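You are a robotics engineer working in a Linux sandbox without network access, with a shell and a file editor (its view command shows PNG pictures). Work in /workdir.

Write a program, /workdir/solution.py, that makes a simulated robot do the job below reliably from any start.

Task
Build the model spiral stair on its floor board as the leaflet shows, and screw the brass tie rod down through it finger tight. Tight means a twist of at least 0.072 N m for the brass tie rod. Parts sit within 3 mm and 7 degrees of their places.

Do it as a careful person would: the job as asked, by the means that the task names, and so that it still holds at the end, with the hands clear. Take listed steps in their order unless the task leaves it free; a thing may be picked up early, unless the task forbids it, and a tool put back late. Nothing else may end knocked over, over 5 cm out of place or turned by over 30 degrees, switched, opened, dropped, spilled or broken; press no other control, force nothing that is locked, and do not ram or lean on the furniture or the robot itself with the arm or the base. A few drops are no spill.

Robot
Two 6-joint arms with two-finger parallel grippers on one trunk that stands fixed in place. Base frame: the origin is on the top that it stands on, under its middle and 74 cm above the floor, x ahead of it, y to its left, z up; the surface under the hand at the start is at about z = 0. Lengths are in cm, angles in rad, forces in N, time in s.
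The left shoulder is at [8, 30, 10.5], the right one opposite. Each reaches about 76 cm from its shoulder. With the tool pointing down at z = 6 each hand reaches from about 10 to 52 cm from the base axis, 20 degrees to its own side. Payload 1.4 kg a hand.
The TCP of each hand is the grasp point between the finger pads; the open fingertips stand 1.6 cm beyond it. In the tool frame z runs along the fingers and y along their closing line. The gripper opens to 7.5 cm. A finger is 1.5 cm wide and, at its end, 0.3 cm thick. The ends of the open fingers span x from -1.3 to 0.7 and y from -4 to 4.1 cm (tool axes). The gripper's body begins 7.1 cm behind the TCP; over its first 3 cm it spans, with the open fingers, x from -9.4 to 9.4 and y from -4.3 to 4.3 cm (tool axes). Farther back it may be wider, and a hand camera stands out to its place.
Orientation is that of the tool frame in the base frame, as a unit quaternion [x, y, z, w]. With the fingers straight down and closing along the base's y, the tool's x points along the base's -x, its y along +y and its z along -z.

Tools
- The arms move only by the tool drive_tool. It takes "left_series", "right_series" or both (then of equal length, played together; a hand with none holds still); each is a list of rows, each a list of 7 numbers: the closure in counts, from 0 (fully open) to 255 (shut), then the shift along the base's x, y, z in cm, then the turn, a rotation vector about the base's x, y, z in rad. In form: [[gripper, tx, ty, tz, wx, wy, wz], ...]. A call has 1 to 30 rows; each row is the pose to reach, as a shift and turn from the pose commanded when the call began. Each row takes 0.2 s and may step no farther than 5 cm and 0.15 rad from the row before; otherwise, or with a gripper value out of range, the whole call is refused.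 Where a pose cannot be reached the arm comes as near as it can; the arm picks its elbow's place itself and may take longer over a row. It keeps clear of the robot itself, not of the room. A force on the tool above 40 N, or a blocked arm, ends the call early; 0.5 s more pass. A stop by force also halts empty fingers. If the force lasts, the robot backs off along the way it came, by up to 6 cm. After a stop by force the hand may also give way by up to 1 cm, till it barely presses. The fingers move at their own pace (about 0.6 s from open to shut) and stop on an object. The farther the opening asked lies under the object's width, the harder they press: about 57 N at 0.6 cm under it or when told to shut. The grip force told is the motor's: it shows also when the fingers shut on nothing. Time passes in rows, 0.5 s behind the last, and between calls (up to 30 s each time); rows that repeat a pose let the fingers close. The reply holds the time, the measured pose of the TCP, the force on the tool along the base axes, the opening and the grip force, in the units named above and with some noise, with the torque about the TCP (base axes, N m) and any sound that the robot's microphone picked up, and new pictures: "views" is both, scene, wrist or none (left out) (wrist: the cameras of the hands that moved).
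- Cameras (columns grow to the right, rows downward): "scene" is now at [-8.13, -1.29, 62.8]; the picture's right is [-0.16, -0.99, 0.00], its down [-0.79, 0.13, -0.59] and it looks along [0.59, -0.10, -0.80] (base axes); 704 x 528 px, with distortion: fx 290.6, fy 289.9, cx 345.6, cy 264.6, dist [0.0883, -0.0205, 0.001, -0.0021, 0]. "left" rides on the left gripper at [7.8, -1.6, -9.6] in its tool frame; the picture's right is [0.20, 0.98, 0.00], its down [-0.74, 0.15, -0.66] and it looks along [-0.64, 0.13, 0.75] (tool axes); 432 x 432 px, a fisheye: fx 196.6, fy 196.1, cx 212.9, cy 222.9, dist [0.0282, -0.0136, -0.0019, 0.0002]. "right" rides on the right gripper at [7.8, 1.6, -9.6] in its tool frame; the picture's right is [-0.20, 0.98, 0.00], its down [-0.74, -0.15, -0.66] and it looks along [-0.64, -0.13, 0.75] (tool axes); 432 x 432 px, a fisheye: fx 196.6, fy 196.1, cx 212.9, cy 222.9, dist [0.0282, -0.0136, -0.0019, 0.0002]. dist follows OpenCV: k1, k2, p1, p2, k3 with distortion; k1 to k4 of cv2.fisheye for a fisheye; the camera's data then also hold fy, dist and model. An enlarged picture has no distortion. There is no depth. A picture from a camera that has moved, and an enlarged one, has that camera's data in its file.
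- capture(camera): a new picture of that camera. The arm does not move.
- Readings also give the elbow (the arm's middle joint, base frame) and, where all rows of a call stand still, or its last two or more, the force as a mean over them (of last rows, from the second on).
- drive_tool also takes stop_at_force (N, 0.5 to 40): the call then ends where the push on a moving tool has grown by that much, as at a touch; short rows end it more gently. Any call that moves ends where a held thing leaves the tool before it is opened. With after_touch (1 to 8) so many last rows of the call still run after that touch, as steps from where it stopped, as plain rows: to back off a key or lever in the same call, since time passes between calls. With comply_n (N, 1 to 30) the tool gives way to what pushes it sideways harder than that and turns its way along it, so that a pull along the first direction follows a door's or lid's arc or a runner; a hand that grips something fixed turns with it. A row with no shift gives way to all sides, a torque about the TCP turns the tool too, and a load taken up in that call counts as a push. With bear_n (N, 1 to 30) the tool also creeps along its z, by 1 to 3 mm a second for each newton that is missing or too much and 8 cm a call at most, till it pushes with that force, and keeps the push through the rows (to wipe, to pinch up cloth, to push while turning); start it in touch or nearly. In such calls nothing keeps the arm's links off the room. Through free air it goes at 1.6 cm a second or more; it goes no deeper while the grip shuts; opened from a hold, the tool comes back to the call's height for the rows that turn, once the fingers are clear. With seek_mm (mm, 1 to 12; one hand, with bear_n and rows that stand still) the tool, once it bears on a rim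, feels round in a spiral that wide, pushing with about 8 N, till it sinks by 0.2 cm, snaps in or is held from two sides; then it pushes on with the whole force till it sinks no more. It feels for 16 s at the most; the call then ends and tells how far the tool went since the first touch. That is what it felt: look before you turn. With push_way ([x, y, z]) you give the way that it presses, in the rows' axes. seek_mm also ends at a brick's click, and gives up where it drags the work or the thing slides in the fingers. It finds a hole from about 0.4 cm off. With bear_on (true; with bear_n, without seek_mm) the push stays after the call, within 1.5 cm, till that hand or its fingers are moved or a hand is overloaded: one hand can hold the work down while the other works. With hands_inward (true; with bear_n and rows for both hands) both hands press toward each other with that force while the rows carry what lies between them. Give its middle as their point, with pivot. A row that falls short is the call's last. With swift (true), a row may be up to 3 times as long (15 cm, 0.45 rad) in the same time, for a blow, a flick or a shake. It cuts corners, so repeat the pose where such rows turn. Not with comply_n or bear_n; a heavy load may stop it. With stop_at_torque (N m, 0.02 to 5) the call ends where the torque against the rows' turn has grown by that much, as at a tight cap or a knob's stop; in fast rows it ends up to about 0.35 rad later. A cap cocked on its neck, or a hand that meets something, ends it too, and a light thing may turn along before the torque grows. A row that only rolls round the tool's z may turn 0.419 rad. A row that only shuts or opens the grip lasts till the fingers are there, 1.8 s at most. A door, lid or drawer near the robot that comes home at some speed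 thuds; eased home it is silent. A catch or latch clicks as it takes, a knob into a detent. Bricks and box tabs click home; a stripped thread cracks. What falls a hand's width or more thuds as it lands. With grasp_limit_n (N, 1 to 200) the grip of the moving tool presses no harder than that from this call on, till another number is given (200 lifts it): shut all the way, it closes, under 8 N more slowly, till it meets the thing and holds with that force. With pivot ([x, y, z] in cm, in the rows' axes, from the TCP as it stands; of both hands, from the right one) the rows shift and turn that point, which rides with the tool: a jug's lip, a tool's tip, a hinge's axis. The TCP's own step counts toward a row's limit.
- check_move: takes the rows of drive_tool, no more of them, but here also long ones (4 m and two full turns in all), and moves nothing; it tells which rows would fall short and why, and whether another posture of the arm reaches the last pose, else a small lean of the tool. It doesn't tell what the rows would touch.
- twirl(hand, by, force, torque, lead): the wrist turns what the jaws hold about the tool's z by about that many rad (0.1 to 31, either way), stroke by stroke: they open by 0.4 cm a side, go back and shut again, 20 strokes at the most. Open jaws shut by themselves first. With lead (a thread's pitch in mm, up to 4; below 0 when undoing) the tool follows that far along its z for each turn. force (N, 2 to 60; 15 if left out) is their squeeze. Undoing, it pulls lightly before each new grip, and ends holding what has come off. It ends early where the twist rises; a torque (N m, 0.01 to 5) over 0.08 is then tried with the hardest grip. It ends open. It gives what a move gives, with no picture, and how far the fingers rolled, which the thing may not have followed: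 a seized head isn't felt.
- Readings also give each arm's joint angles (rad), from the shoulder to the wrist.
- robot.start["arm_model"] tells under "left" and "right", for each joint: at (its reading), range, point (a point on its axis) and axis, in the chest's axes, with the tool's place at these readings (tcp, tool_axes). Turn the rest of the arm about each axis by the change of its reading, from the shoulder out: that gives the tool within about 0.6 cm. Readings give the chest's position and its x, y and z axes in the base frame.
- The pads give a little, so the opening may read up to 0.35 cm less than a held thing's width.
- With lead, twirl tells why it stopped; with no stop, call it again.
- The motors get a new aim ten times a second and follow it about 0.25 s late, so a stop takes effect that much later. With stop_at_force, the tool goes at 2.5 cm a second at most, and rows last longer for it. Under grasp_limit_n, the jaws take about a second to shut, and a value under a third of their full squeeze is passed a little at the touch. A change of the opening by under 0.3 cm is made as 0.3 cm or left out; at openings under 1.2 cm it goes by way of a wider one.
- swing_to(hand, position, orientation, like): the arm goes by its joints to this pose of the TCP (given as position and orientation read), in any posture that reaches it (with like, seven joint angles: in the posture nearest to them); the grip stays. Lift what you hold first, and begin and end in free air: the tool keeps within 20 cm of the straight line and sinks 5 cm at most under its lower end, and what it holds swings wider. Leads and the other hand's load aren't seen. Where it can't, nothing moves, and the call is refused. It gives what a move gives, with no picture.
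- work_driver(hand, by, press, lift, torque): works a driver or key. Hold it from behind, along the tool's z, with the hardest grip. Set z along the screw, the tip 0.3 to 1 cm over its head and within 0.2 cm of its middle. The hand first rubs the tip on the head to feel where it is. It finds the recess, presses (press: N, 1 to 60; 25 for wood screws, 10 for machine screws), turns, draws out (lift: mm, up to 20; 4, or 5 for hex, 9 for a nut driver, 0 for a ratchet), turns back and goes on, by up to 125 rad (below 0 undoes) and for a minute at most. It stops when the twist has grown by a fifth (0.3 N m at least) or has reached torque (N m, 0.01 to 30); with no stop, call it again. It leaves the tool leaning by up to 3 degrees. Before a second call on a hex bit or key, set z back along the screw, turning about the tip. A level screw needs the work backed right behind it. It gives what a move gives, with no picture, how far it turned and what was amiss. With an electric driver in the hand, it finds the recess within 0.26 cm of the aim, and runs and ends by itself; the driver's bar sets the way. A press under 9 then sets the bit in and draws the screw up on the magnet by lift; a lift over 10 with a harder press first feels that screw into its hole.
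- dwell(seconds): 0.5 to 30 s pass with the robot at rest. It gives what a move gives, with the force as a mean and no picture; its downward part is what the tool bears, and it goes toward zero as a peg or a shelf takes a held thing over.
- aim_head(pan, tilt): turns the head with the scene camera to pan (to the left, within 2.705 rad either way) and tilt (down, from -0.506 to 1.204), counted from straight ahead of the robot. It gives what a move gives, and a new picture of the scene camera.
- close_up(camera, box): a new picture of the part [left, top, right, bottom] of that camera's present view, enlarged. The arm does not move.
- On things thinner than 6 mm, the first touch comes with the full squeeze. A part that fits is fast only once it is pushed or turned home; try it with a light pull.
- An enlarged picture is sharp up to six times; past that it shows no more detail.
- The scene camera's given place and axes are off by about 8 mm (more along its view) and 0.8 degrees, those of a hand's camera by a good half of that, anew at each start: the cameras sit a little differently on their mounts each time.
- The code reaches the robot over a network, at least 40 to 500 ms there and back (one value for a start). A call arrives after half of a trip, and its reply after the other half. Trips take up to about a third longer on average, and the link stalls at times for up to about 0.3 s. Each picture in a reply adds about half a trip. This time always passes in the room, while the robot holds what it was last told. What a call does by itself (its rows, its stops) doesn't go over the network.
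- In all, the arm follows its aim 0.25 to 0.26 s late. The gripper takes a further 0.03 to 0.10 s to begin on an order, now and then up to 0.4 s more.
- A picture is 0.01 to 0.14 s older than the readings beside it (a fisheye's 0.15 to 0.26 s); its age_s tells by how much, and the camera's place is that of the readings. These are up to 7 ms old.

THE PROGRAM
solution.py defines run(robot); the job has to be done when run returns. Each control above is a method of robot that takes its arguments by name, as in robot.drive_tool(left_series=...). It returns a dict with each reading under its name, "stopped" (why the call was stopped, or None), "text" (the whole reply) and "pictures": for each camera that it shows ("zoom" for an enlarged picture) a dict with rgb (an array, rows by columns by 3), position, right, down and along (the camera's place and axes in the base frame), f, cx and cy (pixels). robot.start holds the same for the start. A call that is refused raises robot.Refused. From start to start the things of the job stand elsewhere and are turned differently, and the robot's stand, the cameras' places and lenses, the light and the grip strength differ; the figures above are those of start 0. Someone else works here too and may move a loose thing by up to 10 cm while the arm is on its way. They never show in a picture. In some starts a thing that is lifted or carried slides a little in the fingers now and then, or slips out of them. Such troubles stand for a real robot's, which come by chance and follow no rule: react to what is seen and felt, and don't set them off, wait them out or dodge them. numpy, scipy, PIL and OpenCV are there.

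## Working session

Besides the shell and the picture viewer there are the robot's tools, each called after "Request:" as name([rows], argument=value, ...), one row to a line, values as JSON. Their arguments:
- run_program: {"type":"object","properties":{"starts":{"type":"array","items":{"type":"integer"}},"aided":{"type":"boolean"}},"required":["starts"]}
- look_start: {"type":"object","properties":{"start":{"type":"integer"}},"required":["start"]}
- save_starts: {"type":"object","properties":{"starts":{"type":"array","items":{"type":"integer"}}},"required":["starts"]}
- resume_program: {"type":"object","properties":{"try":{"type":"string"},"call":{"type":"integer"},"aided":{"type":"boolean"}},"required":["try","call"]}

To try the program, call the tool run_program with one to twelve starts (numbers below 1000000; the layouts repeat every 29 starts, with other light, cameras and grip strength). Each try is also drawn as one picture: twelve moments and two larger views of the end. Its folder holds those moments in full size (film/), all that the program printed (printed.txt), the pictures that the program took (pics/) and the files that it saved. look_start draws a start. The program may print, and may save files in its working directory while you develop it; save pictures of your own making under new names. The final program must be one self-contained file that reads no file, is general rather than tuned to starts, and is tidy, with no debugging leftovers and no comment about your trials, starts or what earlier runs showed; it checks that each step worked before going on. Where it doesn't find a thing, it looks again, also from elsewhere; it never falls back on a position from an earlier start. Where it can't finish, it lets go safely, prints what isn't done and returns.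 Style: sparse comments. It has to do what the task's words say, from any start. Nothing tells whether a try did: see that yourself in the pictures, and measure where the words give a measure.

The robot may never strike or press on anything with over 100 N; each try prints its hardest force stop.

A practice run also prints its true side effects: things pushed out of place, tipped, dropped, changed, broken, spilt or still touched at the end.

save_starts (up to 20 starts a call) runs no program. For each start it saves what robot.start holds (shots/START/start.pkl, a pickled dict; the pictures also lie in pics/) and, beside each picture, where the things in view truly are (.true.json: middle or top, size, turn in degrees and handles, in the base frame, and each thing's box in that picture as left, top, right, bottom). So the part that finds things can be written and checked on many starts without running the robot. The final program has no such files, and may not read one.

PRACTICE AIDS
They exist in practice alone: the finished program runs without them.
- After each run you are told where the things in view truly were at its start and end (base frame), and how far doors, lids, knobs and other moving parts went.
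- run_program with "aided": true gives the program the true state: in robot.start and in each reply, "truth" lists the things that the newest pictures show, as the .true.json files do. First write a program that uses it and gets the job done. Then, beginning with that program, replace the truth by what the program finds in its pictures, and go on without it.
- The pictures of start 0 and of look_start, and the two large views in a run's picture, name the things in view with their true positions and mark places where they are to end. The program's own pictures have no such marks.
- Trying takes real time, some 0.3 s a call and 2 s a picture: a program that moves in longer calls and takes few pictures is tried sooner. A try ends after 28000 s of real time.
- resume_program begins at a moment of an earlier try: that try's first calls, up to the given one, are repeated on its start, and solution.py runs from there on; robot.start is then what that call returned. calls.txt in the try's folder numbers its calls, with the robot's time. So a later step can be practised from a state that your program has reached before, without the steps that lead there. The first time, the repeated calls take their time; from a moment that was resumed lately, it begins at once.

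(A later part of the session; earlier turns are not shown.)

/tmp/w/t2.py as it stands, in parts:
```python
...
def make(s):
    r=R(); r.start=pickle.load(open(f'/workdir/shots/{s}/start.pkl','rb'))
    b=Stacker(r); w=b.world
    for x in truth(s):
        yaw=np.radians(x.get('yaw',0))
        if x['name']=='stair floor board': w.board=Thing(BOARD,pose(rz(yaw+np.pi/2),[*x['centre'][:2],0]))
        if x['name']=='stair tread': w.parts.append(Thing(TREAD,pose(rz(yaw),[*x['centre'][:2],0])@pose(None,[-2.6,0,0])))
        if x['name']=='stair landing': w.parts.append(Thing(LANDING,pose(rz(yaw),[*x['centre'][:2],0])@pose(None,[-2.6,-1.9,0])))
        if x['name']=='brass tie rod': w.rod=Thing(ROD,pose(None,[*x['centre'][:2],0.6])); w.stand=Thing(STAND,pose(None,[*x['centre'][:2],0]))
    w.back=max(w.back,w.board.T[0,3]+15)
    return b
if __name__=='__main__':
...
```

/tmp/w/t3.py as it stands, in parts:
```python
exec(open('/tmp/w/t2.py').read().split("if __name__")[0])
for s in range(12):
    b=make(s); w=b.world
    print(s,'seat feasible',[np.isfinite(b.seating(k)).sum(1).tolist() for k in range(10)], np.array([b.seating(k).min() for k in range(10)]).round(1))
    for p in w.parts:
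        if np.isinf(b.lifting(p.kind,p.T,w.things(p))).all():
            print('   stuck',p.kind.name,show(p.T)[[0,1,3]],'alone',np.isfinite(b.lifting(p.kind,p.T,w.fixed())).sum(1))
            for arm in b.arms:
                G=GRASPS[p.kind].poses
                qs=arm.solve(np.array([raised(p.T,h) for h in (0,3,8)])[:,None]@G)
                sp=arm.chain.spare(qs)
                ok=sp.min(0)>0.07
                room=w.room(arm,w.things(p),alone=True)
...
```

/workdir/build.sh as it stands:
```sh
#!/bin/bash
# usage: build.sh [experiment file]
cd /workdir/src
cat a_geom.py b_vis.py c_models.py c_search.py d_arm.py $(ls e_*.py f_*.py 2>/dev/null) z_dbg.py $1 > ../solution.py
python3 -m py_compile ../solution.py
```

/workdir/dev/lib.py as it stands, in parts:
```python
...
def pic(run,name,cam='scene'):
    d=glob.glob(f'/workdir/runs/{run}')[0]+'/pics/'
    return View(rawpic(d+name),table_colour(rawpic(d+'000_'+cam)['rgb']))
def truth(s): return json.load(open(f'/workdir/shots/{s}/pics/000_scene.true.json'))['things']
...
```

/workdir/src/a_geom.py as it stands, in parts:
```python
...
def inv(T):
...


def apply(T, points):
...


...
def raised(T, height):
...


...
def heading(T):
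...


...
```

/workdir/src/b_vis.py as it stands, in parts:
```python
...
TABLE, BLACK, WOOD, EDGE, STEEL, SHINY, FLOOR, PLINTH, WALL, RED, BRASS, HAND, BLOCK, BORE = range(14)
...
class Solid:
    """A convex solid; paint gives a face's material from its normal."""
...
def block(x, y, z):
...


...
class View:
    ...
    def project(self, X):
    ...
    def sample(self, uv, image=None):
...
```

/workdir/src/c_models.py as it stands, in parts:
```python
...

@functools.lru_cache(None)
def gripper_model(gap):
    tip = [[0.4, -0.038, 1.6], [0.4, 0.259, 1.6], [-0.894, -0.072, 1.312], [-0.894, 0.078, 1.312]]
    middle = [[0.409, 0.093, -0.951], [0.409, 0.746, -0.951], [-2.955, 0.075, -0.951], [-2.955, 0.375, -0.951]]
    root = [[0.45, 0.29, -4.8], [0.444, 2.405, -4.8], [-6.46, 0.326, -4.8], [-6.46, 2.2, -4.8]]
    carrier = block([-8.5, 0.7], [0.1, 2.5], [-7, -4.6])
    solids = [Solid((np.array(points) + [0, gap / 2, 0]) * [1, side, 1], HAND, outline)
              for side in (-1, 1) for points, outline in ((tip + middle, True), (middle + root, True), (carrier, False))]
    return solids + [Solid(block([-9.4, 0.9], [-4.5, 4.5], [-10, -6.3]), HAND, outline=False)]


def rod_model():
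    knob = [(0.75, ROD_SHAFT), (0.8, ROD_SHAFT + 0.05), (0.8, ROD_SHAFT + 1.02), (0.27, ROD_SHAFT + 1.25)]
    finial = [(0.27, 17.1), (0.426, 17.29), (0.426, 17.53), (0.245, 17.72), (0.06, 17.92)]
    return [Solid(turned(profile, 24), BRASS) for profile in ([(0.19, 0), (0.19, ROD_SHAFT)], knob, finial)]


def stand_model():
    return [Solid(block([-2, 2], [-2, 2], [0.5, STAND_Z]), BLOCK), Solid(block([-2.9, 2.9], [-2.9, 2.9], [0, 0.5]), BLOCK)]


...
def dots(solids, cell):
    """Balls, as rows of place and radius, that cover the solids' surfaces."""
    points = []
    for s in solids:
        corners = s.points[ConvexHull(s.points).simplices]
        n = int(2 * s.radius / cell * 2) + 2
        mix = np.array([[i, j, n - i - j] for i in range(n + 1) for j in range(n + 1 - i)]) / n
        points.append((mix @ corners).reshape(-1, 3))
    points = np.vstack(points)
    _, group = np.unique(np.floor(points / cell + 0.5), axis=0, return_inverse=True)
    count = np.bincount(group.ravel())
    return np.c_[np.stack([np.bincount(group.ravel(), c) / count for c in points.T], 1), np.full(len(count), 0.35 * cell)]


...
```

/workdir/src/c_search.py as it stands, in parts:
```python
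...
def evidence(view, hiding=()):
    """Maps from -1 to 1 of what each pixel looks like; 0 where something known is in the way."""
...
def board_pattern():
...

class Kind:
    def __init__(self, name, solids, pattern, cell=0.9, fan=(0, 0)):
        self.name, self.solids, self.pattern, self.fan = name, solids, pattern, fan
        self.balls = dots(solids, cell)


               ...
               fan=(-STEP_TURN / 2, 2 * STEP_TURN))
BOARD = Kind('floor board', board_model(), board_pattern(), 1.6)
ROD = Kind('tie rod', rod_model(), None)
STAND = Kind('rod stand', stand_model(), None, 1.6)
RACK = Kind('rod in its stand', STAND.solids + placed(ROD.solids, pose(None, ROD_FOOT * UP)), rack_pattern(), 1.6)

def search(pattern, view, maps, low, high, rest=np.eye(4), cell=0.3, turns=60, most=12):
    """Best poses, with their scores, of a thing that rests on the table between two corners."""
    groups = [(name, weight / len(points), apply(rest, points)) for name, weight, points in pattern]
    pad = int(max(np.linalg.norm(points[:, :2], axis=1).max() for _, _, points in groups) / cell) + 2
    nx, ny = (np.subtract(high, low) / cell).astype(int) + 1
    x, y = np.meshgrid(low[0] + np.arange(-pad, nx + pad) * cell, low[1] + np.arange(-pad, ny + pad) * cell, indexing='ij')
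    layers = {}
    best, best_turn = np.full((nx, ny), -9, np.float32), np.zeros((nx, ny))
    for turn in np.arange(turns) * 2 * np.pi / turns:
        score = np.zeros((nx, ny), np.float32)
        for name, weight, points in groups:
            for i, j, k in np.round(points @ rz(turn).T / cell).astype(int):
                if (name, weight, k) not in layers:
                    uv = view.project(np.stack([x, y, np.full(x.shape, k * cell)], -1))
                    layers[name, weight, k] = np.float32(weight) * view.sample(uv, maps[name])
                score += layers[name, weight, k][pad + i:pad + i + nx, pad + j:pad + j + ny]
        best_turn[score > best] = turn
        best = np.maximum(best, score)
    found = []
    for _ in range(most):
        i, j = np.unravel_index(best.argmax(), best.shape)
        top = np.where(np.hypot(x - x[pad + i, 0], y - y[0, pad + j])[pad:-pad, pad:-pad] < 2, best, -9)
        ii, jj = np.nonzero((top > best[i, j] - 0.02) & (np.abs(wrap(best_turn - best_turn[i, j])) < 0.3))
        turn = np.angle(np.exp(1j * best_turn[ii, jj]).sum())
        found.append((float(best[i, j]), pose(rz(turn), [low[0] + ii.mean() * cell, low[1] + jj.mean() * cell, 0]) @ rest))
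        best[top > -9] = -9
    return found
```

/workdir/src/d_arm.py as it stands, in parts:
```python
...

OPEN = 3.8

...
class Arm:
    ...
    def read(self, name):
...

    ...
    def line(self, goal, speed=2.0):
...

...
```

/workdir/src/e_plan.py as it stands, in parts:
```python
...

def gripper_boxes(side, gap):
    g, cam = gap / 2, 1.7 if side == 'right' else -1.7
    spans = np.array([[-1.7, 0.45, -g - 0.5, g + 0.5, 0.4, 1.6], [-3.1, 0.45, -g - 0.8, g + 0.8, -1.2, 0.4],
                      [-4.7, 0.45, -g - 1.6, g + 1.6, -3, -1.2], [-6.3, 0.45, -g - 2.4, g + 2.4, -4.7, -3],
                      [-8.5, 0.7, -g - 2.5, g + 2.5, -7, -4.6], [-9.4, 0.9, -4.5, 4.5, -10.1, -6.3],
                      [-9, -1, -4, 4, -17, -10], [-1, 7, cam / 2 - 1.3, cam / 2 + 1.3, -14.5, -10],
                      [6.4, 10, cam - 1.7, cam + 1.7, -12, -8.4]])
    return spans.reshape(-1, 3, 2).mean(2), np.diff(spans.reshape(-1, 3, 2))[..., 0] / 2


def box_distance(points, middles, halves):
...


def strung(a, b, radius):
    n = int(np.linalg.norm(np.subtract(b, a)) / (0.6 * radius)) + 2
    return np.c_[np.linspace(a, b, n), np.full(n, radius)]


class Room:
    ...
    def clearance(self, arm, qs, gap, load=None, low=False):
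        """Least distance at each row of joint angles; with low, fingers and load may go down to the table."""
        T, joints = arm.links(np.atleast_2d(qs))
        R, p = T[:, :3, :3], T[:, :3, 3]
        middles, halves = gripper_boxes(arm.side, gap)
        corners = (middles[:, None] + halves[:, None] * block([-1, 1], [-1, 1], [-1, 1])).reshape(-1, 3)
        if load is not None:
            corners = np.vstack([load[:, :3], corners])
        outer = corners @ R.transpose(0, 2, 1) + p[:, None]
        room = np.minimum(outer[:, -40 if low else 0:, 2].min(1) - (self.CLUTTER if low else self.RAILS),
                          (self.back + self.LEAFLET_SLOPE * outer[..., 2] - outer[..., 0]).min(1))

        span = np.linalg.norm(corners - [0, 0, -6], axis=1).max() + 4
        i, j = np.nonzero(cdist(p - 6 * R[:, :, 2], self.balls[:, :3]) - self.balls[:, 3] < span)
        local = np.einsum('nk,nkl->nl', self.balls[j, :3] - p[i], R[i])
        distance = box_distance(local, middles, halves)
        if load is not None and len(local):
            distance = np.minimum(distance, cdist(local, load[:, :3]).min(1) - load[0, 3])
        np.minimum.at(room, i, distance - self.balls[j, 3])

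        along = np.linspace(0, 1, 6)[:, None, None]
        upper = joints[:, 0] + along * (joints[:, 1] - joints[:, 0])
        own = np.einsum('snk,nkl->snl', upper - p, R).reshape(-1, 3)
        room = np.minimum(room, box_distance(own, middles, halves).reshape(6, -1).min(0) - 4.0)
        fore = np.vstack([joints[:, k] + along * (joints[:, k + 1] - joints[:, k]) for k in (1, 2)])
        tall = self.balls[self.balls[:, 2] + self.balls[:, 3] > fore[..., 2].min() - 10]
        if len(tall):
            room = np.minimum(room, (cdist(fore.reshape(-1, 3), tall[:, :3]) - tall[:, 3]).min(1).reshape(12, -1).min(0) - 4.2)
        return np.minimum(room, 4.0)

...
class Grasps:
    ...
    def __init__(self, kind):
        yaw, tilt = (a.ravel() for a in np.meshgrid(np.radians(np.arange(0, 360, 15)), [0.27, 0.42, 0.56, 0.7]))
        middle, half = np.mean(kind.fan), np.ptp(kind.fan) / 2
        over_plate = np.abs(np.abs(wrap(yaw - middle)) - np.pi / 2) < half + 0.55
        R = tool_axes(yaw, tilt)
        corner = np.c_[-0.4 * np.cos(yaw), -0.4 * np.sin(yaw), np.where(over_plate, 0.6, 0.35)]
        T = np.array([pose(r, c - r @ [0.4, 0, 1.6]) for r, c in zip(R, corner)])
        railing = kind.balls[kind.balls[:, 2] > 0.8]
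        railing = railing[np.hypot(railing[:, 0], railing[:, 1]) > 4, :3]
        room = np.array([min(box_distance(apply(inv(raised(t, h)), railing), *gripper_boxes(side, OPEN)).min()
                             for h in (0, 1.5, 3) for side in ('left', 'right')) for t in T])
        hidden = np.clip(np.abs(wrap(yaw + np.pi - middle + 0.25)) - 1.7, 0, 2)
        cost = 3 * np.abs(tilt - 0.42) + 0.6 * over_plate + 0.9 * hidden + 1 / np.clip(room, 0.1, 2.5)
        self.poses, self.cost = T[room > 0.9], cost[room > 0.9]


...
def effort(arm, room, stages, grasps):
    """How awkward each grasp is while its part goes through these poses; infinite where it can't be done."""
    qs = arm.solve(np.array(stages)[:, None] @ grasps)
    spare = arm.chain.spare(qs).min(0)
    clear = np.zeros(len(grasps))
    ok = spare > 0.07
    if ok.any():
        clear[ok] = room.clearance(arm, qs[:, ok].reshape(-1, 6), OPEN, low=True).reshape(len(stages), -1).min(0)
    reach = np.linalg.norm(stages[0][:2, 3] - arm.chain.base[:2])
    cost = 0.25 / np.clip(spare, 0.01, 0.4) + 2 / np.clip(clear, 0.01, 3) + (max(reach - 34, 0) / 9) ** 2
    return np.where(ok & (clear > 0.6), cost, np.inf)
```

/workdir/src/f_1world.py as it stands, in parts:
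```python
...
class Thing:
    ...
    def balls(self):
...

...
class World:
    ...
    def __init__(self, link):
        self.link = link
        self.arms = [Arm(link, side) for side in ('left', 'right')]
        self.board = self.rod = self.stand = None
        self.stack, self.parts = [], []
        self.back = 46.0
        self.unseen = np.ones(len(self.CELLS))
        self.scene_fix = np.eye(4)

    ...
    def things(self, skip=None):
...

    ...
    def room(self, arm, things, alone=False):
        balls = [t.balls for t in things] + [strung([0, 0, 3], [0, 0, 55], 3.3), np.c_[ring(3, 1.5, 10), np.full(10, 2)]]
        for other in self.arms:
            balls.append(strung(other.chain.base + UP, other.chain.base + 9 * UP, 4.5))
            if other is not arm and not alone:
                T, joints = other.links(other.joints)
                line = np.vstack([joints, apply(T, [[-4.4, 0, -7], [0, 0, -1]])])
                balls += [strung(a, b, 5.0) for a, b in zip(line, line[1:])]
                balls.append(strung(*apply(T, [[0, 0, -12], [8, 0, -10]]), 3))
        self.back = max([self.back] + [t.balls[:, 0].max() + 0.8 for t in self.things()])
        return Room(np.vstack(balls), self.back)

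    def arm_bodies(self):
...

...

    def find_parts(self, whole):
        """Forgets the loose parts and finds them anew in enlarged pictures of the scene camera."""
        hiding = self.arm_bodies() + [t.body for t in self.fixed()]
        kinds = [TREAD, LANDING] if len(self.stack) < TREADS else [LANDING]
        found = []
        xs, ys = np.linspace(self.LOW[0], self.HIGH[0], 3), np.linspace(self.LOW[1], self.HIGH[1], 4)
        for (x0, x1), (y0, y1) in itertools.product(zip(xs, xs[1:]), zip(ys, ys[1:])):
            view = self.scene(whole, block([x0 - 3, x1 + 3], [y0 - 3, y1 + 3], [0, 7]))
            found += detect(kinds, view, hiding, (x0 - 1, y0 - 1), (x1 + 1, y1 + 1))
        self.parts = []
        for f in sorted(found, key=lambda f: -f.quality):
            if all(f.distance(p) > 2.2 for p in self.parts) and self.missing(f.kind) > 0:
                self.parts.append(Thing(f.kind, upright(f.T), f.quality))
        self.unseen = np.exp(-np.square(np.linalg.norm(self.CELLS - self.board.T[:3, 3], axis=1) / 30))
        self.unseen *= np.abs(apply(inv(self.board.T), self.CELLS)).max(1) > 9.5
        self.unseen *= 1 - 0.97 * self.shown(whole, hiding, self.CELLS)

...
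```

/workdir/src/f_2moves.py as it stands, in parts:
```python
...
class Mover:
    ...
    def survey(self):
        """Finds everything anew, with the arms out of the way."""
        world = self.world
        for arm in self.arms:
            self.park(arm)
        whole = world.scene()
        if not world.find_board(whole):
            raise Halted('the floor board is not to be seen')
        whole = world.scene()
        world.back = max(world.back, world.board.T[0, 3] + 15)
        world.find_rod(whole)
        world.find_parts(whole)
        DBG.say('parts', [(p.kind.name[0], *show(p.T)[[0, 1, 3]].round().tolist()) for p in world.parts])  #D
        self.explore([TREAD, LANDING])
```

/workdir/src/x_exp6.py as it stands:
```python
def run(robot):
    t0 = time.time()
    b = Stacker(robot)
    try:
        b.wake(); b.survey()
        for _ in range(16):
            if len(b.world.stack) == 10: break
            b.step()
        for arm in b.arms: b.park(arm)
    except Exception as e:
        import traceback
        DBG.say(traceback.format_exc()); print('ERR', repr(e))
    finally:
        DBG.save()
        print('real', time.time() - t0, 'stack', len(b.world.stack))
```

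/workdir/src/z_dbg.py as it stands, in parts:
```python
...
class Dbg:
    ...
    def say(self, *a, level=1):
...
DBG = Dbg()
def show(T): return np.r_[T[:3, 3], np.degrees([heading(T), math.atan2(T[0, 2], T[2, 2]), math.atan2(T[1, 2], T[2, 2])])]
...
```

View /tmp/w/m.jpg

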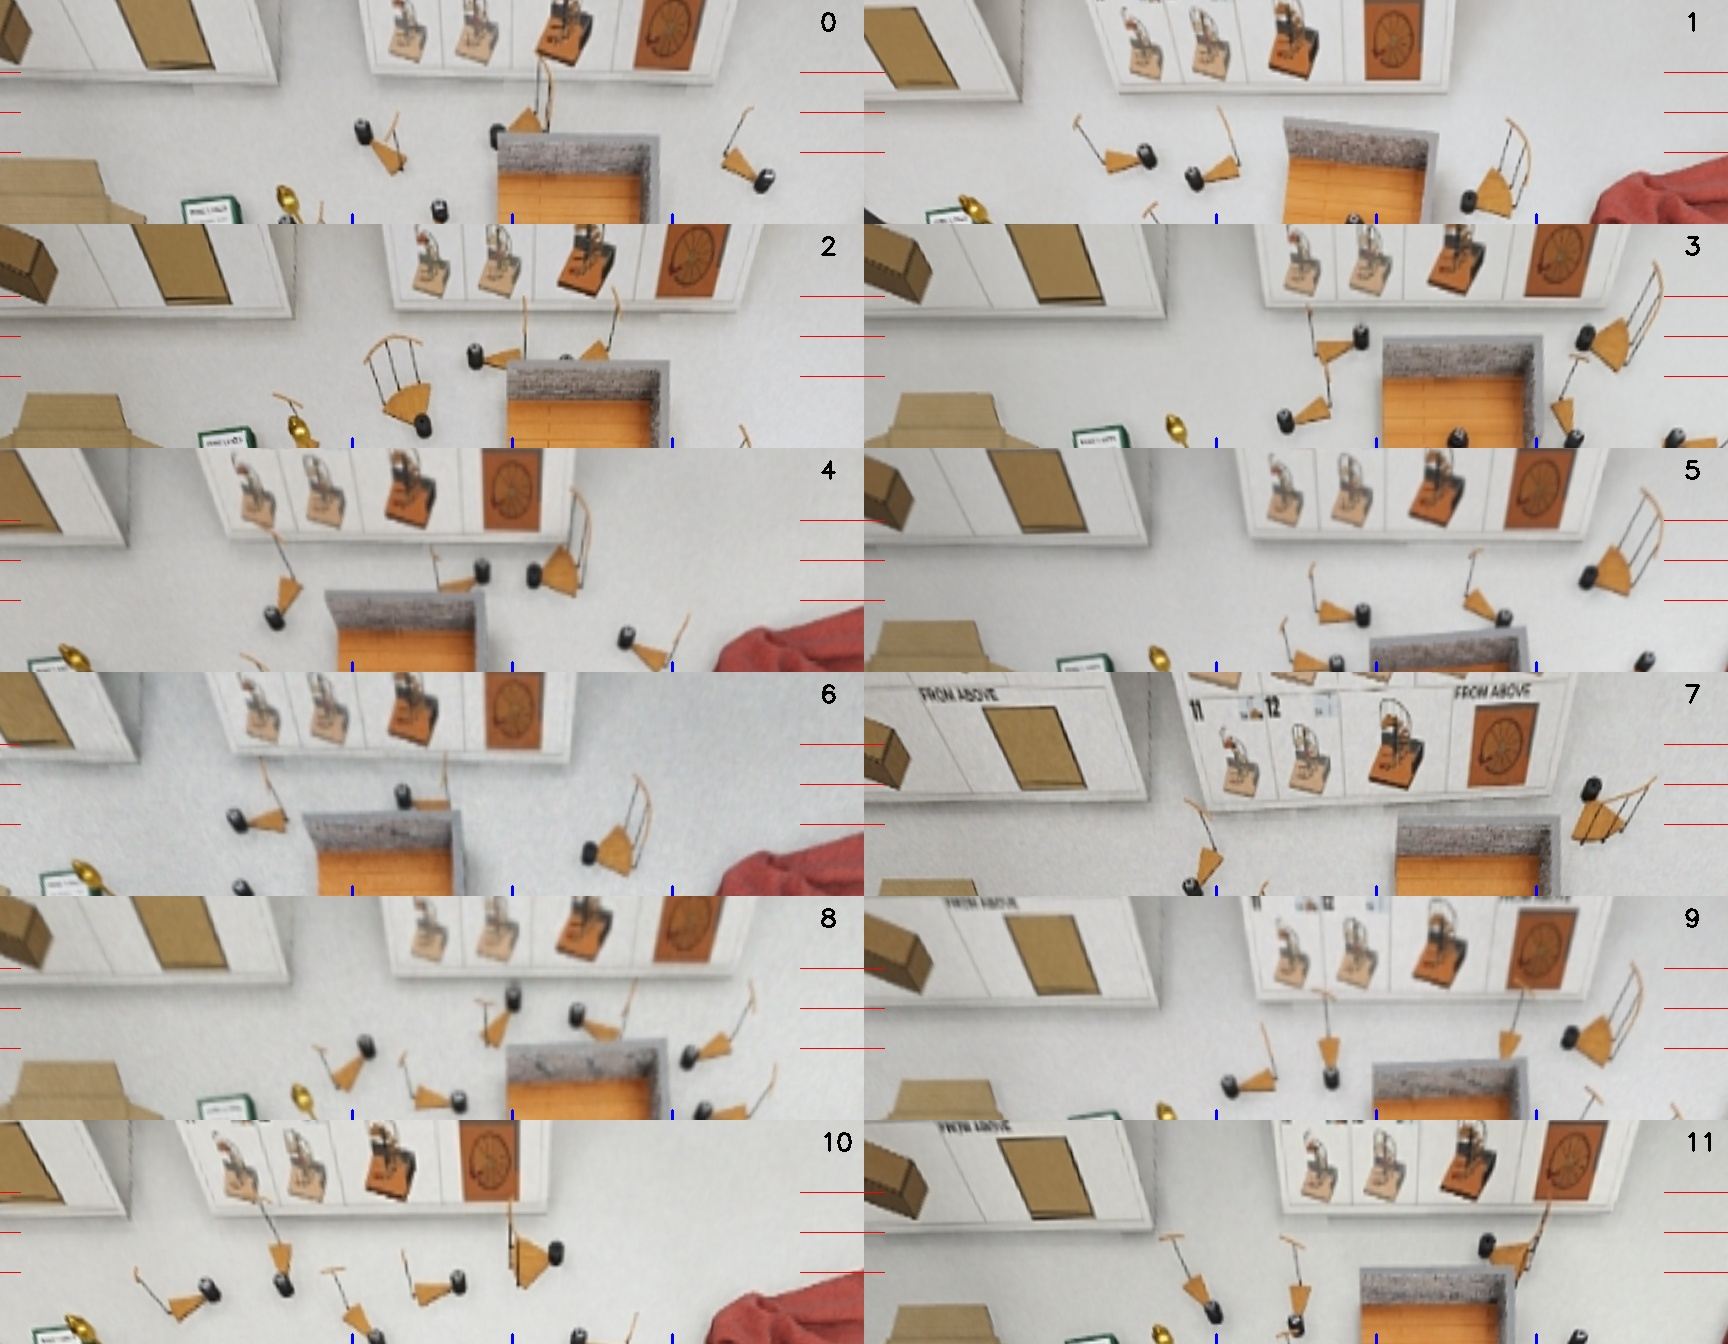

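```bash
cd /workdir; cat > /tmp/w/t4.py <<'E'
exec(open('/workdir/dev/lib.py').read())
for s in range(12): print(s,[{k:x[k] for k in x if k not in('name','box')} for x in truth(s) if x['name']=='leaflet'])
ims=[]
for s in (0,2,3):
    v=pic(f'008_start{s}','014_scene')
    x=[x for x in truth(s) if x['name']=='leaflet']
    h,y=np.meshgrid(np.arange(36,-4,-0.0625),np.arange(24,-32,-0.0625),indexing='ij')
    im=np.clip(v.sample(v.project(np.stack([52.5+h*0.447,y,h*0.894],-1)))*1.2,0,255).astype(np.uint8)[:,:,::-1].copy()
    for H in range(0,36,5): cv2.line(im,(0,(36-H)*16),(20,(36-H)*16),(0,0,255),1)
    for Y in range(-30,24,5): cv2.line(im,((24-Y)*16,620),((24-Y)*16,640),(255,0,0),1+(Y==0))
    ims.append(im)
cv2.imwrite('m.jpg',np.hstack(ims[:2]))
E
python3 /tmp/w/t4.py
```

```text
0 []
1 [{'centre': [62.4, 14.0, 13.3], 'size': [42.0, 19.3, 26.5], 'yaw': -90.0, 'tilt': 0, 'foot_top_z': [0.0, 26.5]}]
2 []
3 []
4 [{'centre': [62.4, 14.0, 13.3], 'size': [42.0, 19.3, 26.5], 'yaw': -90.0, 'tilt': 0, 'foot_top_z': [0.0, 26.5]}]
5 []
6 [{'centre': [62.6, 14.6, 13.3], 'size': [42.0, 19.3, 26.5], 'yaw': -90.0, 'tilt': 0, 'foot_top_z': [0.0, 26.5]}]
7 [{'centre': [56.4, 48.5, 13.3], 'size': [42.0, 19.3, 26.5], 'yaw': -90.0, 'tilt': 0, 'foot_top_z': [0.0, 26.5]}]
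8 []
9 []
10 [{'centre': [61.9, 16.1, 13.3], 'size': [42.0, 19.3, 26.5], 'yaw': -89.0, 'tilt': 0, 'foot_top_z': [0.0, 26.5]}]
11 []
```

View /tmp/w/m.jpg

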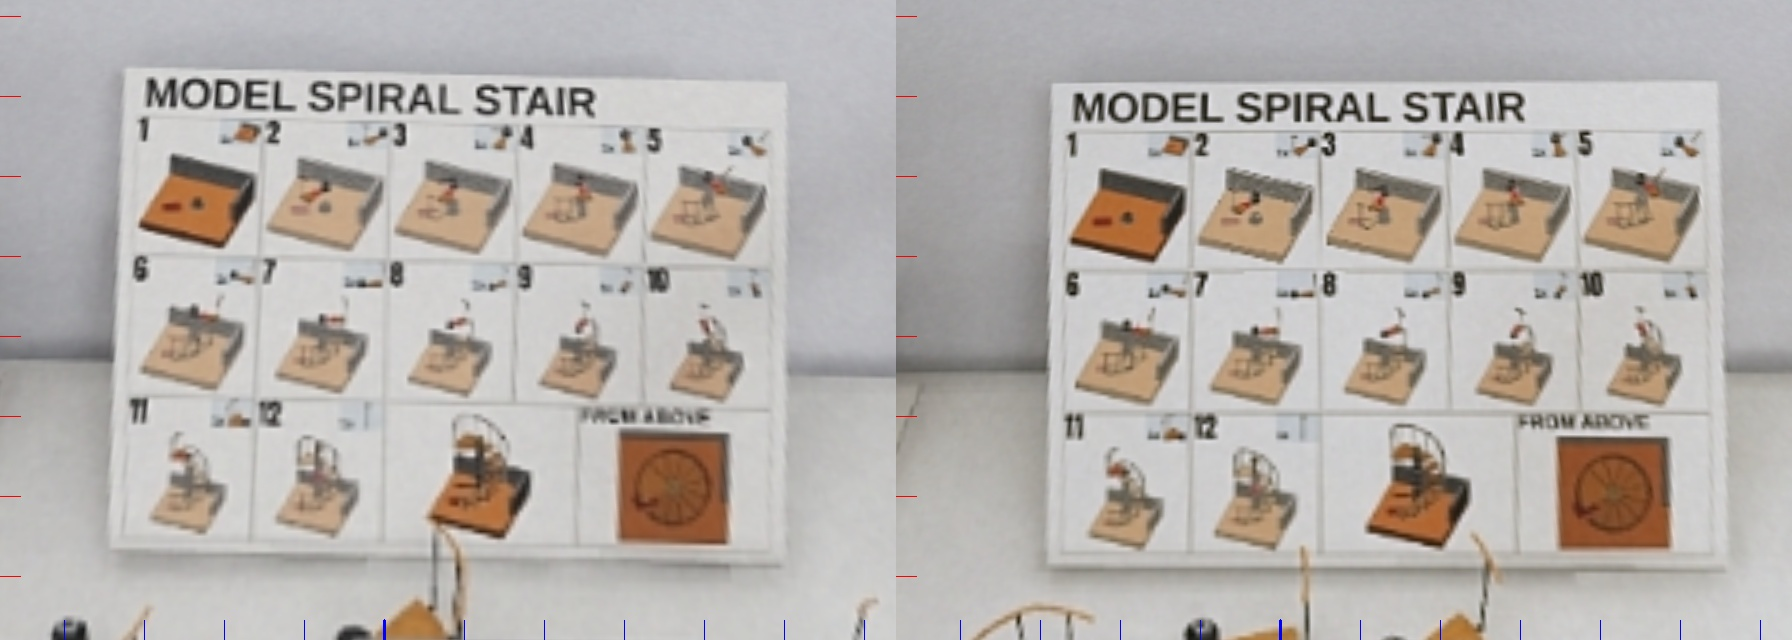

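```bash
cd /workdir; python3 - <<'E'
s=open('/workdir/src/c_search.py').read()
s=s.replace('''class Kind:''','''def on_leaflet(spots):
    return [[0.447 * up, left, 0.894 * up] for left, up in spots]


def leaflet_pattern():
    """The three strongly coloured drawings on the stair's leaflet, and the paper round them."""
    return [('wood', 0.35, on_leaflet([(-14.3 + u, 4.6 + v) for u in (-2.6, 0, 2.6) for v in (-2.6, 2.6)])),
            ('wood', 0.2, on_leaflet([(16.3 + u, 20.7 + v) for u, v in ((-1.5, -0.5), (0, -0.7), (2, 0), (1, 2))])),
            ('wood', 0.1, on_leaflet([(-2.5, 2.3), (-0.5, 2.4), (-3.5, 3.5)])),
            ('wood', -0.35, on_leaflet([(-19, 4.6), (-9.6, 4.6), (-14.3, 0), (-14.3, 9.2), (16.3, 25.5), (16.3, 17.8),
                                        (20.7, 21), (3, 3), (-6.5, 3)]))]


class Kind:''')
s=s.replace('''

def search(''','''LEAFLET = Kind('leaflet', [Solid(np.add(block([0, 0.3], [-21, 21], [0])[:, None], on_leaflet([(0, 0), (0, 29.7)])).reshape(-1, 3), TABLE)],
               leaflet_pattern(), 2.0)


def search(''')
s=s.replace("board_pattern(), 1.6)","board_pattern(), 1.0)").replace("STAND = Kind('rod stand', stand_model(), None, 1.6)","STAND = Kind('rod stand', stand_model(), None)")
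open('/workdir/src/c_search.py','w').write(s)

s=open('/workdir/src/c_models.py').read()
s=s.replace("    points = np.vstack(points)\n    _, group","    points = np.vstack(points)\n    points = points[points[:, 2] > 0.01]\n    _, group")
open('/workdir/src/c_models.py','w').write(s)

s=open('/workdir/src/e_plan.py').read()
a=s.index('def gripper_boxes'); b=s.index('def strung')
s=s[:a]+'''@functools.lru_cache(None)
def hand_shape(side, gap):
    """Six-sided blocks that hold the fingers, the gripper and its camera: their planes and their corners."""
    g, cam = gap / 2, 1.7 if side == 'right' else -1.7
    fingers = np.vstack([block([-0.7, 0.45], [-g - 0.25, g + 0.25], [1.6]), block([-6.5, 0.45], [-g - 2.4, g + 2.4], [-4.8])])
    pieces = [fingers, block([-8.5, 0.7], [-g - 2.5, g + 2.5], [-7, -4.6]), block([-9.4, 0.9], [-4.5, 4.5], [-10.1, -6.3]),
              block([-9, -1], [-4, 4], [-17, -10]), block([-1, 7], [cam / 2 - 1.3, cam / 2 + 1.3], [-14.5, -10]),
              block([6.4, 10], [cam - 1.7, cam + 1.7], [-12, -8.4])]
    solids = [Solid(points, HAND) for points in pieces]
    return np.vstack([s.normals for s in solids]), np.hstack([s.offsets for s in solids]), np.vstack(pieces)


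def hand_distance(points, shape):
    outside = np.maximum(points @ shape[0].T - shape[1], 0)
    return np.sqrt(np.square(outside).reshape(len(points), len(shape[1]) // 6, 6).sum(2).min(1))


'''+s[b:]
s=s.replace('''        middles, halves = gripper_boxes(arm.side, gap)
        corners = (middles[:, None] + halves[:, None] * block([-1, 1], [-1, 1], [-1, 1])).reshape(-1, 3)
''','''        shape = hand_shape(arm.side, round(gap, 1))
        corners = shape[2]
''')
s=s.replace("outer[:, -40 if low else 0:, 2]","outer[:, -32 if low else 0:, 2]")
s=s.replace("box_distance(local, middles, halves)","hand_distance(local, shape)").replace("box_distance(own, middles, halves)","hand_distance(own, shape)")
s=s.replace("box_distance(apply(inv(raised(t, h)), railing), *gripper_boxes(side, OPEN))","hand_distance(apply(inv(raised(t, h)), railing), hand_shape(side, OPEN))")
s=s.replace("np.radians(np.arange(0, 360, 15)), [0.27, 0.42, 0.56, 0.7]))","np.radians(np.arange(0, 360, 12)), np.linspace(-0.14, 0.7, 7)))")
s=s.replace("cost = 3 * np.abs(tilt - 0.42) +","cost = 3 * np.abs(tilt - 0.42) + 6 * np.clip(0.27 - tilt, 0, 1) +")
s=s.replace("self.poses, self.cost = T[room > 0.9], cost[room > 0.9]","self.poses, self.cost = T[room > 0.7], cost[room > 0.7]")
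s=s.replace("ok & (clear > 0.6)","ok & (clear > 0.2)")
open('/workdir/src/e_plan.py','w').write(s)
s=open('/workdir/src/d_arm.py').read()
s=s.replace("OPEN = 3.8","OPEN = 3.3")
open('/workdir/src/d_arm.py','w').write(s)

s=open('/workdir/src/f_1world.py').read()
s=s.replace("self.board = self.rod = self.stand = None","self.board = self.rod = self.stand = self.leaflet = None")
s=s.replace("        self.back = 46.0\n","        self.back = 44.0\n")
s=s.replace("balls = [t.balls for t in things] + [strung","balls = [t.balls for t in things + [self.leaflet] if t]\n        balls += [strung")
s=s.replace("self.back = max([self.back] + [t.balls[:, 0].max() + 0.8 for t in self.things()])","self.back = max([self.back] + [max(t.balls[:, 0].max() + 0.8, t.T[0, 3] + 5) for t in self.things()])")
s=s.replace('''    def find_parts(self''','''    def find_leaflet(self, whole):
        score, T = search(LEAFLET.pattern, whole, evidence(whole, self.arm_bodies()), (30, -40), (66, 40), cell=0.5, most=1)[0]
        DBG.say('leaflet', score, show(T))  #D
        if score > 0.5:
            self.leaflet, self.back = Thing(LEAFLET, T), max(self.back, T[0, 3] - 0.5)

    def find_parts(self''')
open('/workdir/src/f_1world.py','w').write(s)
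s=open('/workdir/src/f_2moves.py').read()
s=s.replace("        world.back = max(world.back, world.board.T[0, 3] + 15)\n","        world.find_leaflet(whole)\n")
open('/workdir/src/f_2moves.py','w').write(s)
s=open('/tmp/w/t2.py').read()
s=s.replace("    w.back=max(w.back,w.board.T[0,3]+15)\n","    w.arm_bodies=lambda: []\n    w.find_leaflet(pic(f'008_start{s}','014_scene'))\n")
open('/tmp/w/t2.py','w').write(s)
E
time python3 /tmp/w/t3.py | sed 's/np.float64//g'
```

```text
[0 0s] leaflet 0.852 [54.83 -3.67  0.   -6.    0.    0.  ]
0 seat feasible [[28, 92], [30, 89], [34, 90], [35, 82], [33, 64], [30, 51], [29, 44], [26, 44], [19, 38], [0, 28]] [1.8 2.1 2.2 2.2 2.2 2.7 2.6 2.5 2.7 3.4]
[0 0s] leaflet 0.788 [53.5 12.5  0.  -6.   0.   0. ]
1 seat feasible [[79, 58], [71, 53], [72, 38], [66, 25], [58, 26], [53, 20], [45, 22], [42, 25], [33, 22], [8, 18]] [2.  2.3 2.4 2.7 2.7 2.7 2.8 3.  3.3 3.9]
[0 0s] leaflet 0.988 [53.5 -6.5  0.   0.   0.   0. ]
2 seat feasible [[28, 92], [30, 89], [34, 90], [35, 82], [33, 64], [30, 51], [29, 44], [26, 44], [19, 38], [0, 28]] [1.8 2.1 2.2 2.2 2.2 2.7 2.6 2.5 2.7 3.4]
[0 0s] leaflet 0.935 [53.5  -7.25  0.    0.    0.    0.  ]
3 seat feasible [[22, 88], [21, 87], [22, 87], [27, 72], [28, 59], [28, 49], [26, 42], [23, 40], [14, 36], [0, 26]] [1.8 2.1 2.2 2.2 2.2 2.9 2.6 2.6 2.8 3.4]
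[0 0s] leaflet 0.808 [52.5 14.   0.   0.   0.   0. ]
4 seat feasible [[95, 33], [90, 28], [89, 20], [82, 11], [75, 11], [68, 9], [57, 12], [46, 14], [37, 12], [14, 10]] [1.8 2.1 2.2 2.5 2.5 2.5 2.6 2.8 3.1 3.7]
[0 0s] leaflet 0.788 [52.5 -5.   0.   0.   0.   0. ]
5 seat feasible [[32, 99], [35, 97], [38, 102], [42, 91], [41, 82], [37, 63], [31, 53], [26, 47], [17, 40], [2, 31]] [1.8 2.1 2.2 2.2 2.2 2.6 2.6 2.5 2.7 3.4]
[0 0s] leaflet 0.729 [54.   14.25  0.   -6.    0.    0.  ]
6 seat feasible [[100, 22], [92, 19], [91, 13], [85, 5], [80, 4], [72, 6], [59, 7], [46, 7], [39, 6], [15, 5]] [1.8 2.1 2.2 2.5 2.5 2.5 2.6 2.8 3.1 3.7]
[0 0s] leaflet 0.969 [48.  0.  0.  0.  0.  0.]
7 seat feasible [[20, 98], [19, 97], [24, 99], [29, 87], [29, 80], [27, 61], [25, 52], [24, 45], [13, 40], [0, 30]] [1.8 2.1 2.2 2.2 2.2 2.7 2.5 2.5 2.7 3.4]
[0 0s] leaflet 0.877 [54.25 -6.5   0.    0.    0.    0.  ]
8 seat feasible [[31, 94], [34, 91], [35, 93], [39, 83], [38, 68], [34, 54], [29, 49], [26, 44], [18, 39], [1, 30]] [1.8 2.1 2.2 2.2 2.2 2.7 2.6 2.5 2.7 3.4]
[0 0s] leaflet 0.642 [51.25 -5.5   0.   -3.    0.    0.  ]
9 seat feasible [[28, 94], [29, 92], [31, 95], [35, 84], [32, 71], [29, 55], [29, 50], [26, 44], [17, 39], [0, 30]] [1.8 2.1 2.2 2.2 2.2 2.7 2.5 2.5 2.7 3.4]
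[0 0s] leaflet 0.803 [52.25 16.5   0.    0.    0.    0.  ]
10 seat feasible [[99, 50], [97, 55], [101, 57], [96, 44], [83, 36], [72, 24], [55, 10], [45, 12], [37, 10], [27, 11]] [1.8 2.1 2.2 2.2 2.2 2.8 2.6 2.6 2.9 3.6]
[0 0s] leaflet 0.661 [30.   11.75  0.    6.    0.    0.  ]
11 seat feasible [[2, 2], [7, 15], [23, 47], [30, 56], [31, 56], [28, 49], [28, 44], [26, 44], [19, 38], [1, 28]] [7.  3.7 2.8 2.6 2.3 2.7 2.6 2.5 2.7 3.4]
   stuck tread [40.74 19.75 34.  ] alone [0 0]
       left reach h0 96 all 91 [(-4.4), (-2.4), (-3.3), (-4.1), (-4.5), (-4.6), (-4.5), (-3.7), (-4.0), (-3.9), (-4.0), (-4.3), (-4.1), (-4.0), (-3.9), (-3.6), (-3.0), (-4.6), (-4.7), (-4.4), (-4.0), (-4.0), (-4.0), (-4.0), (-4.0), (-4.2), (-4.5), (-4.6), (-4.8), (-4.5), (-4.2), (-4.4), (-4.6), (-4.7), (-4.6), (-4.7), (-4.4), (-4.5), (-4.4), (-4.6), (-4.5), (-4.5), (-4.5), (-4.4), (-4.2), (-4.1), (-3.8), (-3.9), (-4.1), (-3.6), (-3.8), (-4.1), (-4.2), (-4.2), (-4.7), (-4.5), (-4.4), (-4.3), (-4.2), (-3.6), (-3.5), (-3.5), (-3.4), (-3.3), (-3.6), (-2.2), (-2.6), (-3.5), (-4.2), (-4.0), (-4.2), (-3.7), (-2.7), (-2.2), (-1.6), (-1.6), (-1.5), (-1.6), (-0.7), (-1.4), (-2.5), (-3.7), (-3.9), (-3.9), (-2.9), (-1.6), (-0.7), (-0.7), (-0.7), (-0.7), (-0.7)]
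       right reach h0 10 all 4 [(-0.7), (-1.4), (-2.5), (-3.7)]
   stuck tread [38.91  9.28 -4.  ] alone [0 0]
       left reach h0 99 all 93 [(-4.1), (-4.1), (-0.7), (-0.7), (-0.7), (-1.4), (-2.8), (-4.1), (-3.9), (-0.7), (-1.0), (-1.4), (-2.1), (-2.9), (-3.7), (-4.2), (-4.2), (-4.1), (-3.9), (-3.7), (-4.1), (-3.8), (-2.4), (-2.5), (-2.6), (-2.7), (-3.0), (-3.3), (-3.4), (-3.6), (-3.7), (-3.0), (-3.0), (-3.1), (-3.1), (-3.1), (-3.1), (-3.2), (-3.7), (-3.7), (-3.6), (-3.5), (-3.4), (-3.3), (-3.2), (-3.1), (-3.1), (-3.0), (-2.9), (-0.9), (-0.9), (-1.0), (-1.1), (-1.4), (-1.8), (-4.2), (-4.1), (-3.8), (-3.4), (-2.8), (-2.2), (-1.7), (-1.4), (-1.2), (-0.7), (-0.7), (-0.7), (-0.7), (-0.7), (-0.7), (-4.3), (-4.3), (-4.1), (-3.2), (-2.3), (-1.3), (-0.7), (-0.7), (-0.7), (-0.7), (-0.7), (-0.7), (-0.7), (-0.7), (-4.7), (-3.9), (-3.9), (-3.2), (-1.9), (-0.7), (-0.7), (-0.7), (-0.7)]
       right reach h0 54 all 29 [(-0.9), (-1.0), (-1.1), (-1.4), (-1.8), (-2.3), (-2.8), (-3.3), (-0.7), (-0.7), (-0.7), (-0.7), (-0.7), (-0.7), (-1.6), (-2.5), (-3.6), (-4.1), (-0.7), (-0.7), (-0.7), (-0.7), (-0.7), (-0.7), (-0.9), (-2.4), (-4.1), (-4.2), (-0.7)]
real	0m31.135s
user	0m28.538s
sys	0m1.860s
```

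```bash
cd /workdir; python3 - <<'E'
s=open('/workdir/src/f_1world.py').read()
s=s.replace("""        score, T = search(LEAFLET.pattern, whole, evidence(whole, self.arm_bodies()), (30, -40), (66, 40), cell=0.5, most=1)[0]
""","""        maps = evidence(whole, self.arm_bodies() + [self.board.body])
        score, T = search(LEAFLET.pattern, whole, maps, (self.board.T[0, 3] + 9, -40), (66, 40), cell=0.5, turns=180, most=1)[0]
""")
s=s.replace("if score > 0.5:\n            self.leaflet","if score > 0.5 and abs(heading(T)) < 0.6:\n            self.leaflet")
open('/workdir/src/f_1world.py','w').write(s)
E
python3 /tmp/w/t2.py | grep -v feasible; ./build.sh x_exp6.py
```

```text
[0 0s] leaflet 0.913 [54.5  -3.75  0.   -4.    0.    0.  ]
[0 0s] plan [(0, 2, 5.3), (1, 0, 6.1), (2, 4, 7.1), (3, 6, 4.0), (4, 1, 4.4), (5, 8, 5.9), (6, 7, 4.2), (7, 3, 4.3), (8, 5, 4.1), (9, 9, 30.0)]
   time 6.452505588531494
[0 0s] leaflet 0.84 [52.8  12.33  0.   -3.33  0.    0.  ]
[0 0s] plan [(0, 7, 6.9), (1, 2, 3.9), (2, 4, 4.3), (3, 0, 4.9), (4, 6, 4.3), (5, 3, 4.1), (6, 1, 4.6), (7, 5, 4.3), (9, 8, 30.0)]
   time 6.249919414520264
[0 0s] leaflet 0.993 [53.5 -6.5  0.  -2.   0.   0. ]
[0 0s] plan [(0, 0, 4.5), (1, 5, 4.1), (2, 3, 5.3), (3, 7, 8.2), (4, 6, 5.9), (5, 8, 8.5), (6, 2, 6.2), (7, 1, 4.8), (8, 4, 4.8), (9, 9, 9.9)]
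   time 9.171435117721558
[0 0s] leaflet 0.949 [53.5 -7.   0.  -2.   0.   0. ]
[0 0s] plan [(0, 7, 9.5), (1, 1, 3.5), (2, 3, 4.0), (3, 2, 6.5), (4, 4, 3.5), (5, 8, 6.9), (6, 6, 4.3), (7, 0, 4.8), (8, 5, 4.1), (9, 9, 30.0)]
   time 9.455737829208374
[0 0s] leaflet 0.904 [52.5 14.5  0.  -2.   0.   0. ]
[0 0s] plan [(0, 3, 4.9), (1, 1, 3.5), (2, 2, 3.7), (3, 5, 6.7), (4, 7, 4.9), (5, 8, 3.9), (6, 0, 4.0), (7, 4, 4.2), (8, 6, 9.0), (9, 9, 30.0)]
   time 9.427908420562744
[0 0s] leaflet 0.81 [52.6  -4.75  0.   -1.    0.    0.  ]
[0 0s] plan [(0, 6, 6.1), (1, 3, 4.6), (2, 4, 5.1), (3, 1, 3.7), (4, 7, 3.5), (5, 8, 5.8), (6, 0, 5.7), (7, 2, 4.5), (8, 5, 6.9), (9, 9, 6.8)]
   time 6.8824968338012695
[0 0s] leaflet 0.774 [53.3 14.   0.  -2.   0.   0. ]
[0 0s] plan [(0, 8, 3.1), (1, 3, 6.0), (2, 5, 4.0), (3, 0, 4.6), (4, 2, 4.7), (5, 6, 4.1), (6, 4, 6.0), (7, 1, 4.1), (8, 7, 4.4), (9, 9, 30.0)]
   time 4.7182981967926025
[0 0s] leaflet 0.968 [47.77 -0.17  0.    2.    0.    0.  ]
[0 0s] plan [(0, 3, 3.3), (1, 8, 4.4), (2, 5, 3.8), (3, 4, 6.7), (4, 0, 4.0), (5, 2, 5.7), (6, 7, 5.5), (7, 6, 3.8), (8, 1, 4.3), (9, 9, 30.0)]
   time 3.7241694927215576
[0 0s] leaflet 0.891 [54.3  -6.25  0.   -1.    0.    0.  ]
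[0 0s] plan [(0, 6, 5.2), (1, 2, 9.7), (2, 8, 4.4), (3, 4, 6.7), (4, 5, 3.6), (5, 7, 4.8), (6, 1, 14.2), (7, 3, 6.9), (8, 0, 6.9), (9, 9, 5.0)]
   time 6.8654468059539795
[0 0s] leaflet 0.665 [51.6 -5.   0.  -4.   0.   0. ]
[0 0s] plan [(0, 3, 10.0), (1, 2, 3.4), (2, 0, 5.1), (3, 1, 4.3), (4, 8, 6.0), (5, 7, 4.6), (6, 6, 7.8), (7, 4, 5.2), (8, 5, 4.0), (9, 9, 10.6)]
   time 9.887973070144653
[0 0s] leaflet 0.875 [52.4 17.   0.  -2.   0.   0. ]
[0 0s] plan [(0, 4, 3.2), (1, 8, 3.4), (2, 2, 4.1), (3, 1, 4.3), (4, 3, 4.9), (5, 5, 5.2), (6, 7, 5.1), (7, 6, 4.0), (8, 0, 5.6), (9, 9, 30.0)]
   time 9.297978639602661
[0 0s] leaflet 0.676 [52.9 -8.2  0.  -3.6  0.   0. ]
[0 0s] plan [(0, 1, 3.7), (1, 7, 11.0), (2, 8, 4.2), (3, 3, 3.7), (4, 4, 6.1), (5, 0, 6.0), (6, 5, 3.9), (7, 2, 5.2), (8, 6, 5.3), (9, 9, 30.0)]
   time 7.62075138092041
```

Request:
run_program(starts=[0], aided=true)

```text
start 0: the program ran to its end; ended at 934 s after 540 calls; force stops 0; side effects: none; picture: runs/009_start0/film.png
truly, at the start (base frame, cm): stair floor board middle [32.5, -8.0, 3.2], turned -90.0 degrees; stair tread middle [44.3, 15.2, 3.3], turned -130.0 degrees; stair tread middle [15.7, -24.9, 3.3], turned -155.0 degrees; stair tread middle [34.1, 8.7, 3.3], turned 165.0 degrees; stair tread middle [23.8, 8.8, 3.3], turned 57.0 degrees; stair tread middle [17.0, 18.1, 3.3], turned -55.0 degrees; stair tread middle [42.8, -29.6, 3.3], turned 51.0 degrees; stair tread middle [17.2, -9.2, 3.3], turned -127.0 degrees; stair tread middle [26.7, -26.8, 3.3], turned 8.0 degrees; stair tread middle [33.4, 23.6, 3.3], turned -114.0 degrees; stair landing middle [47.1, -1.9, 3.4], turned -101.0 degrees; brass tie rod middle [25.4, 19.1, 9.6], turned 90.0 degrees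; fire log pack middle [35.0, 35.0, 0.9], turned -82.0 degrees; brick panel pack middle [24.5, 35.0, 0.8], turned -10.0 degrees; brown card box right lid wing middle [32.5, 45.9, 0.2], turned to 0.0 degrees (shut 90.0, open 0.0); brown card box right back ear middle [23.8, 44.8, 0.2], turned to 0.0 degrees (shut 90.0, open 0.0)
truly, at the end (base frame, cm): stair floor board middle [32.5, -8.0, 3.2], turned -90.0 degrees; stair tread middle [30.3, -6.7, 6.5], turned 150.0 degrees; stair tread middle [32.5, -10.5, 12.4], turned -90.0 degrees; stair tread middle [30.3, -9.2, 9.5], turned -150.0 degrees; stair tread middle [35.2, -7.9, 16.9], turned 0.0 degrees; stair tread middle [31.2, -10.2, 10.9], turned -120.0 degrees; stair tread middle [34.8, -6.6, 18.4], turned 30.0 degrees; stair tread middle [29.9, -8.0, 8.0], turned -180.0 degrees; stair tread middle [34.8, -9.2, 15.4], turned -30.0 degrees; stair tread middle [33.8, -10.2, 13.9], turned -60.0 degrees; stair landing middle [32.3, -4.7, 20.0], turned 60.0 degrees; brass tie rod middle [25.4, 19.1, 9.6], turned 90.0 degrees; brown card box back wall middle [23.8, 55.0, 0.2], turned to -0.0 degrees (shut 90.0, open 0.0); brown card box middle [14.8, 55.0, 0.2], turned -90.0 degrees; brown card box right back ear middle [23.8, 44.8, 0.2], turned to 0.0 degrees (shut 90.0, open 0.0); brown card box lid middle [32.3, 55.0, 0.2], turned to -0.0 degrees (shut 90.0, open 0.0)
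truly, parts that move: brown card box right lid wing turns from 90 (shut) to 0 (open) degrees: 0 at the start, 0 to 0 on the way, 0 at the end; brown card box right back ear turns from 90 (shut) to 0 (open) degrees: 0 at the start, 0 to 0 on the way, 0 at the end; brown card box back wall turns from 90 (shut) to 0 (open) degrees: -0 at the start, -0 to -0 on the way, -0 at the end; brown card box lid turns from 90 (shut) to 0 (open) degrees: -0 at the start, -0 to -0 on the way, -0 at the end; brown card box right side turns from 90 (shut) to 0 (open) degrees: -0 at the start, -0 to -0 on the way, -0 at the end
real 1185.5339269638062 stack 10
```

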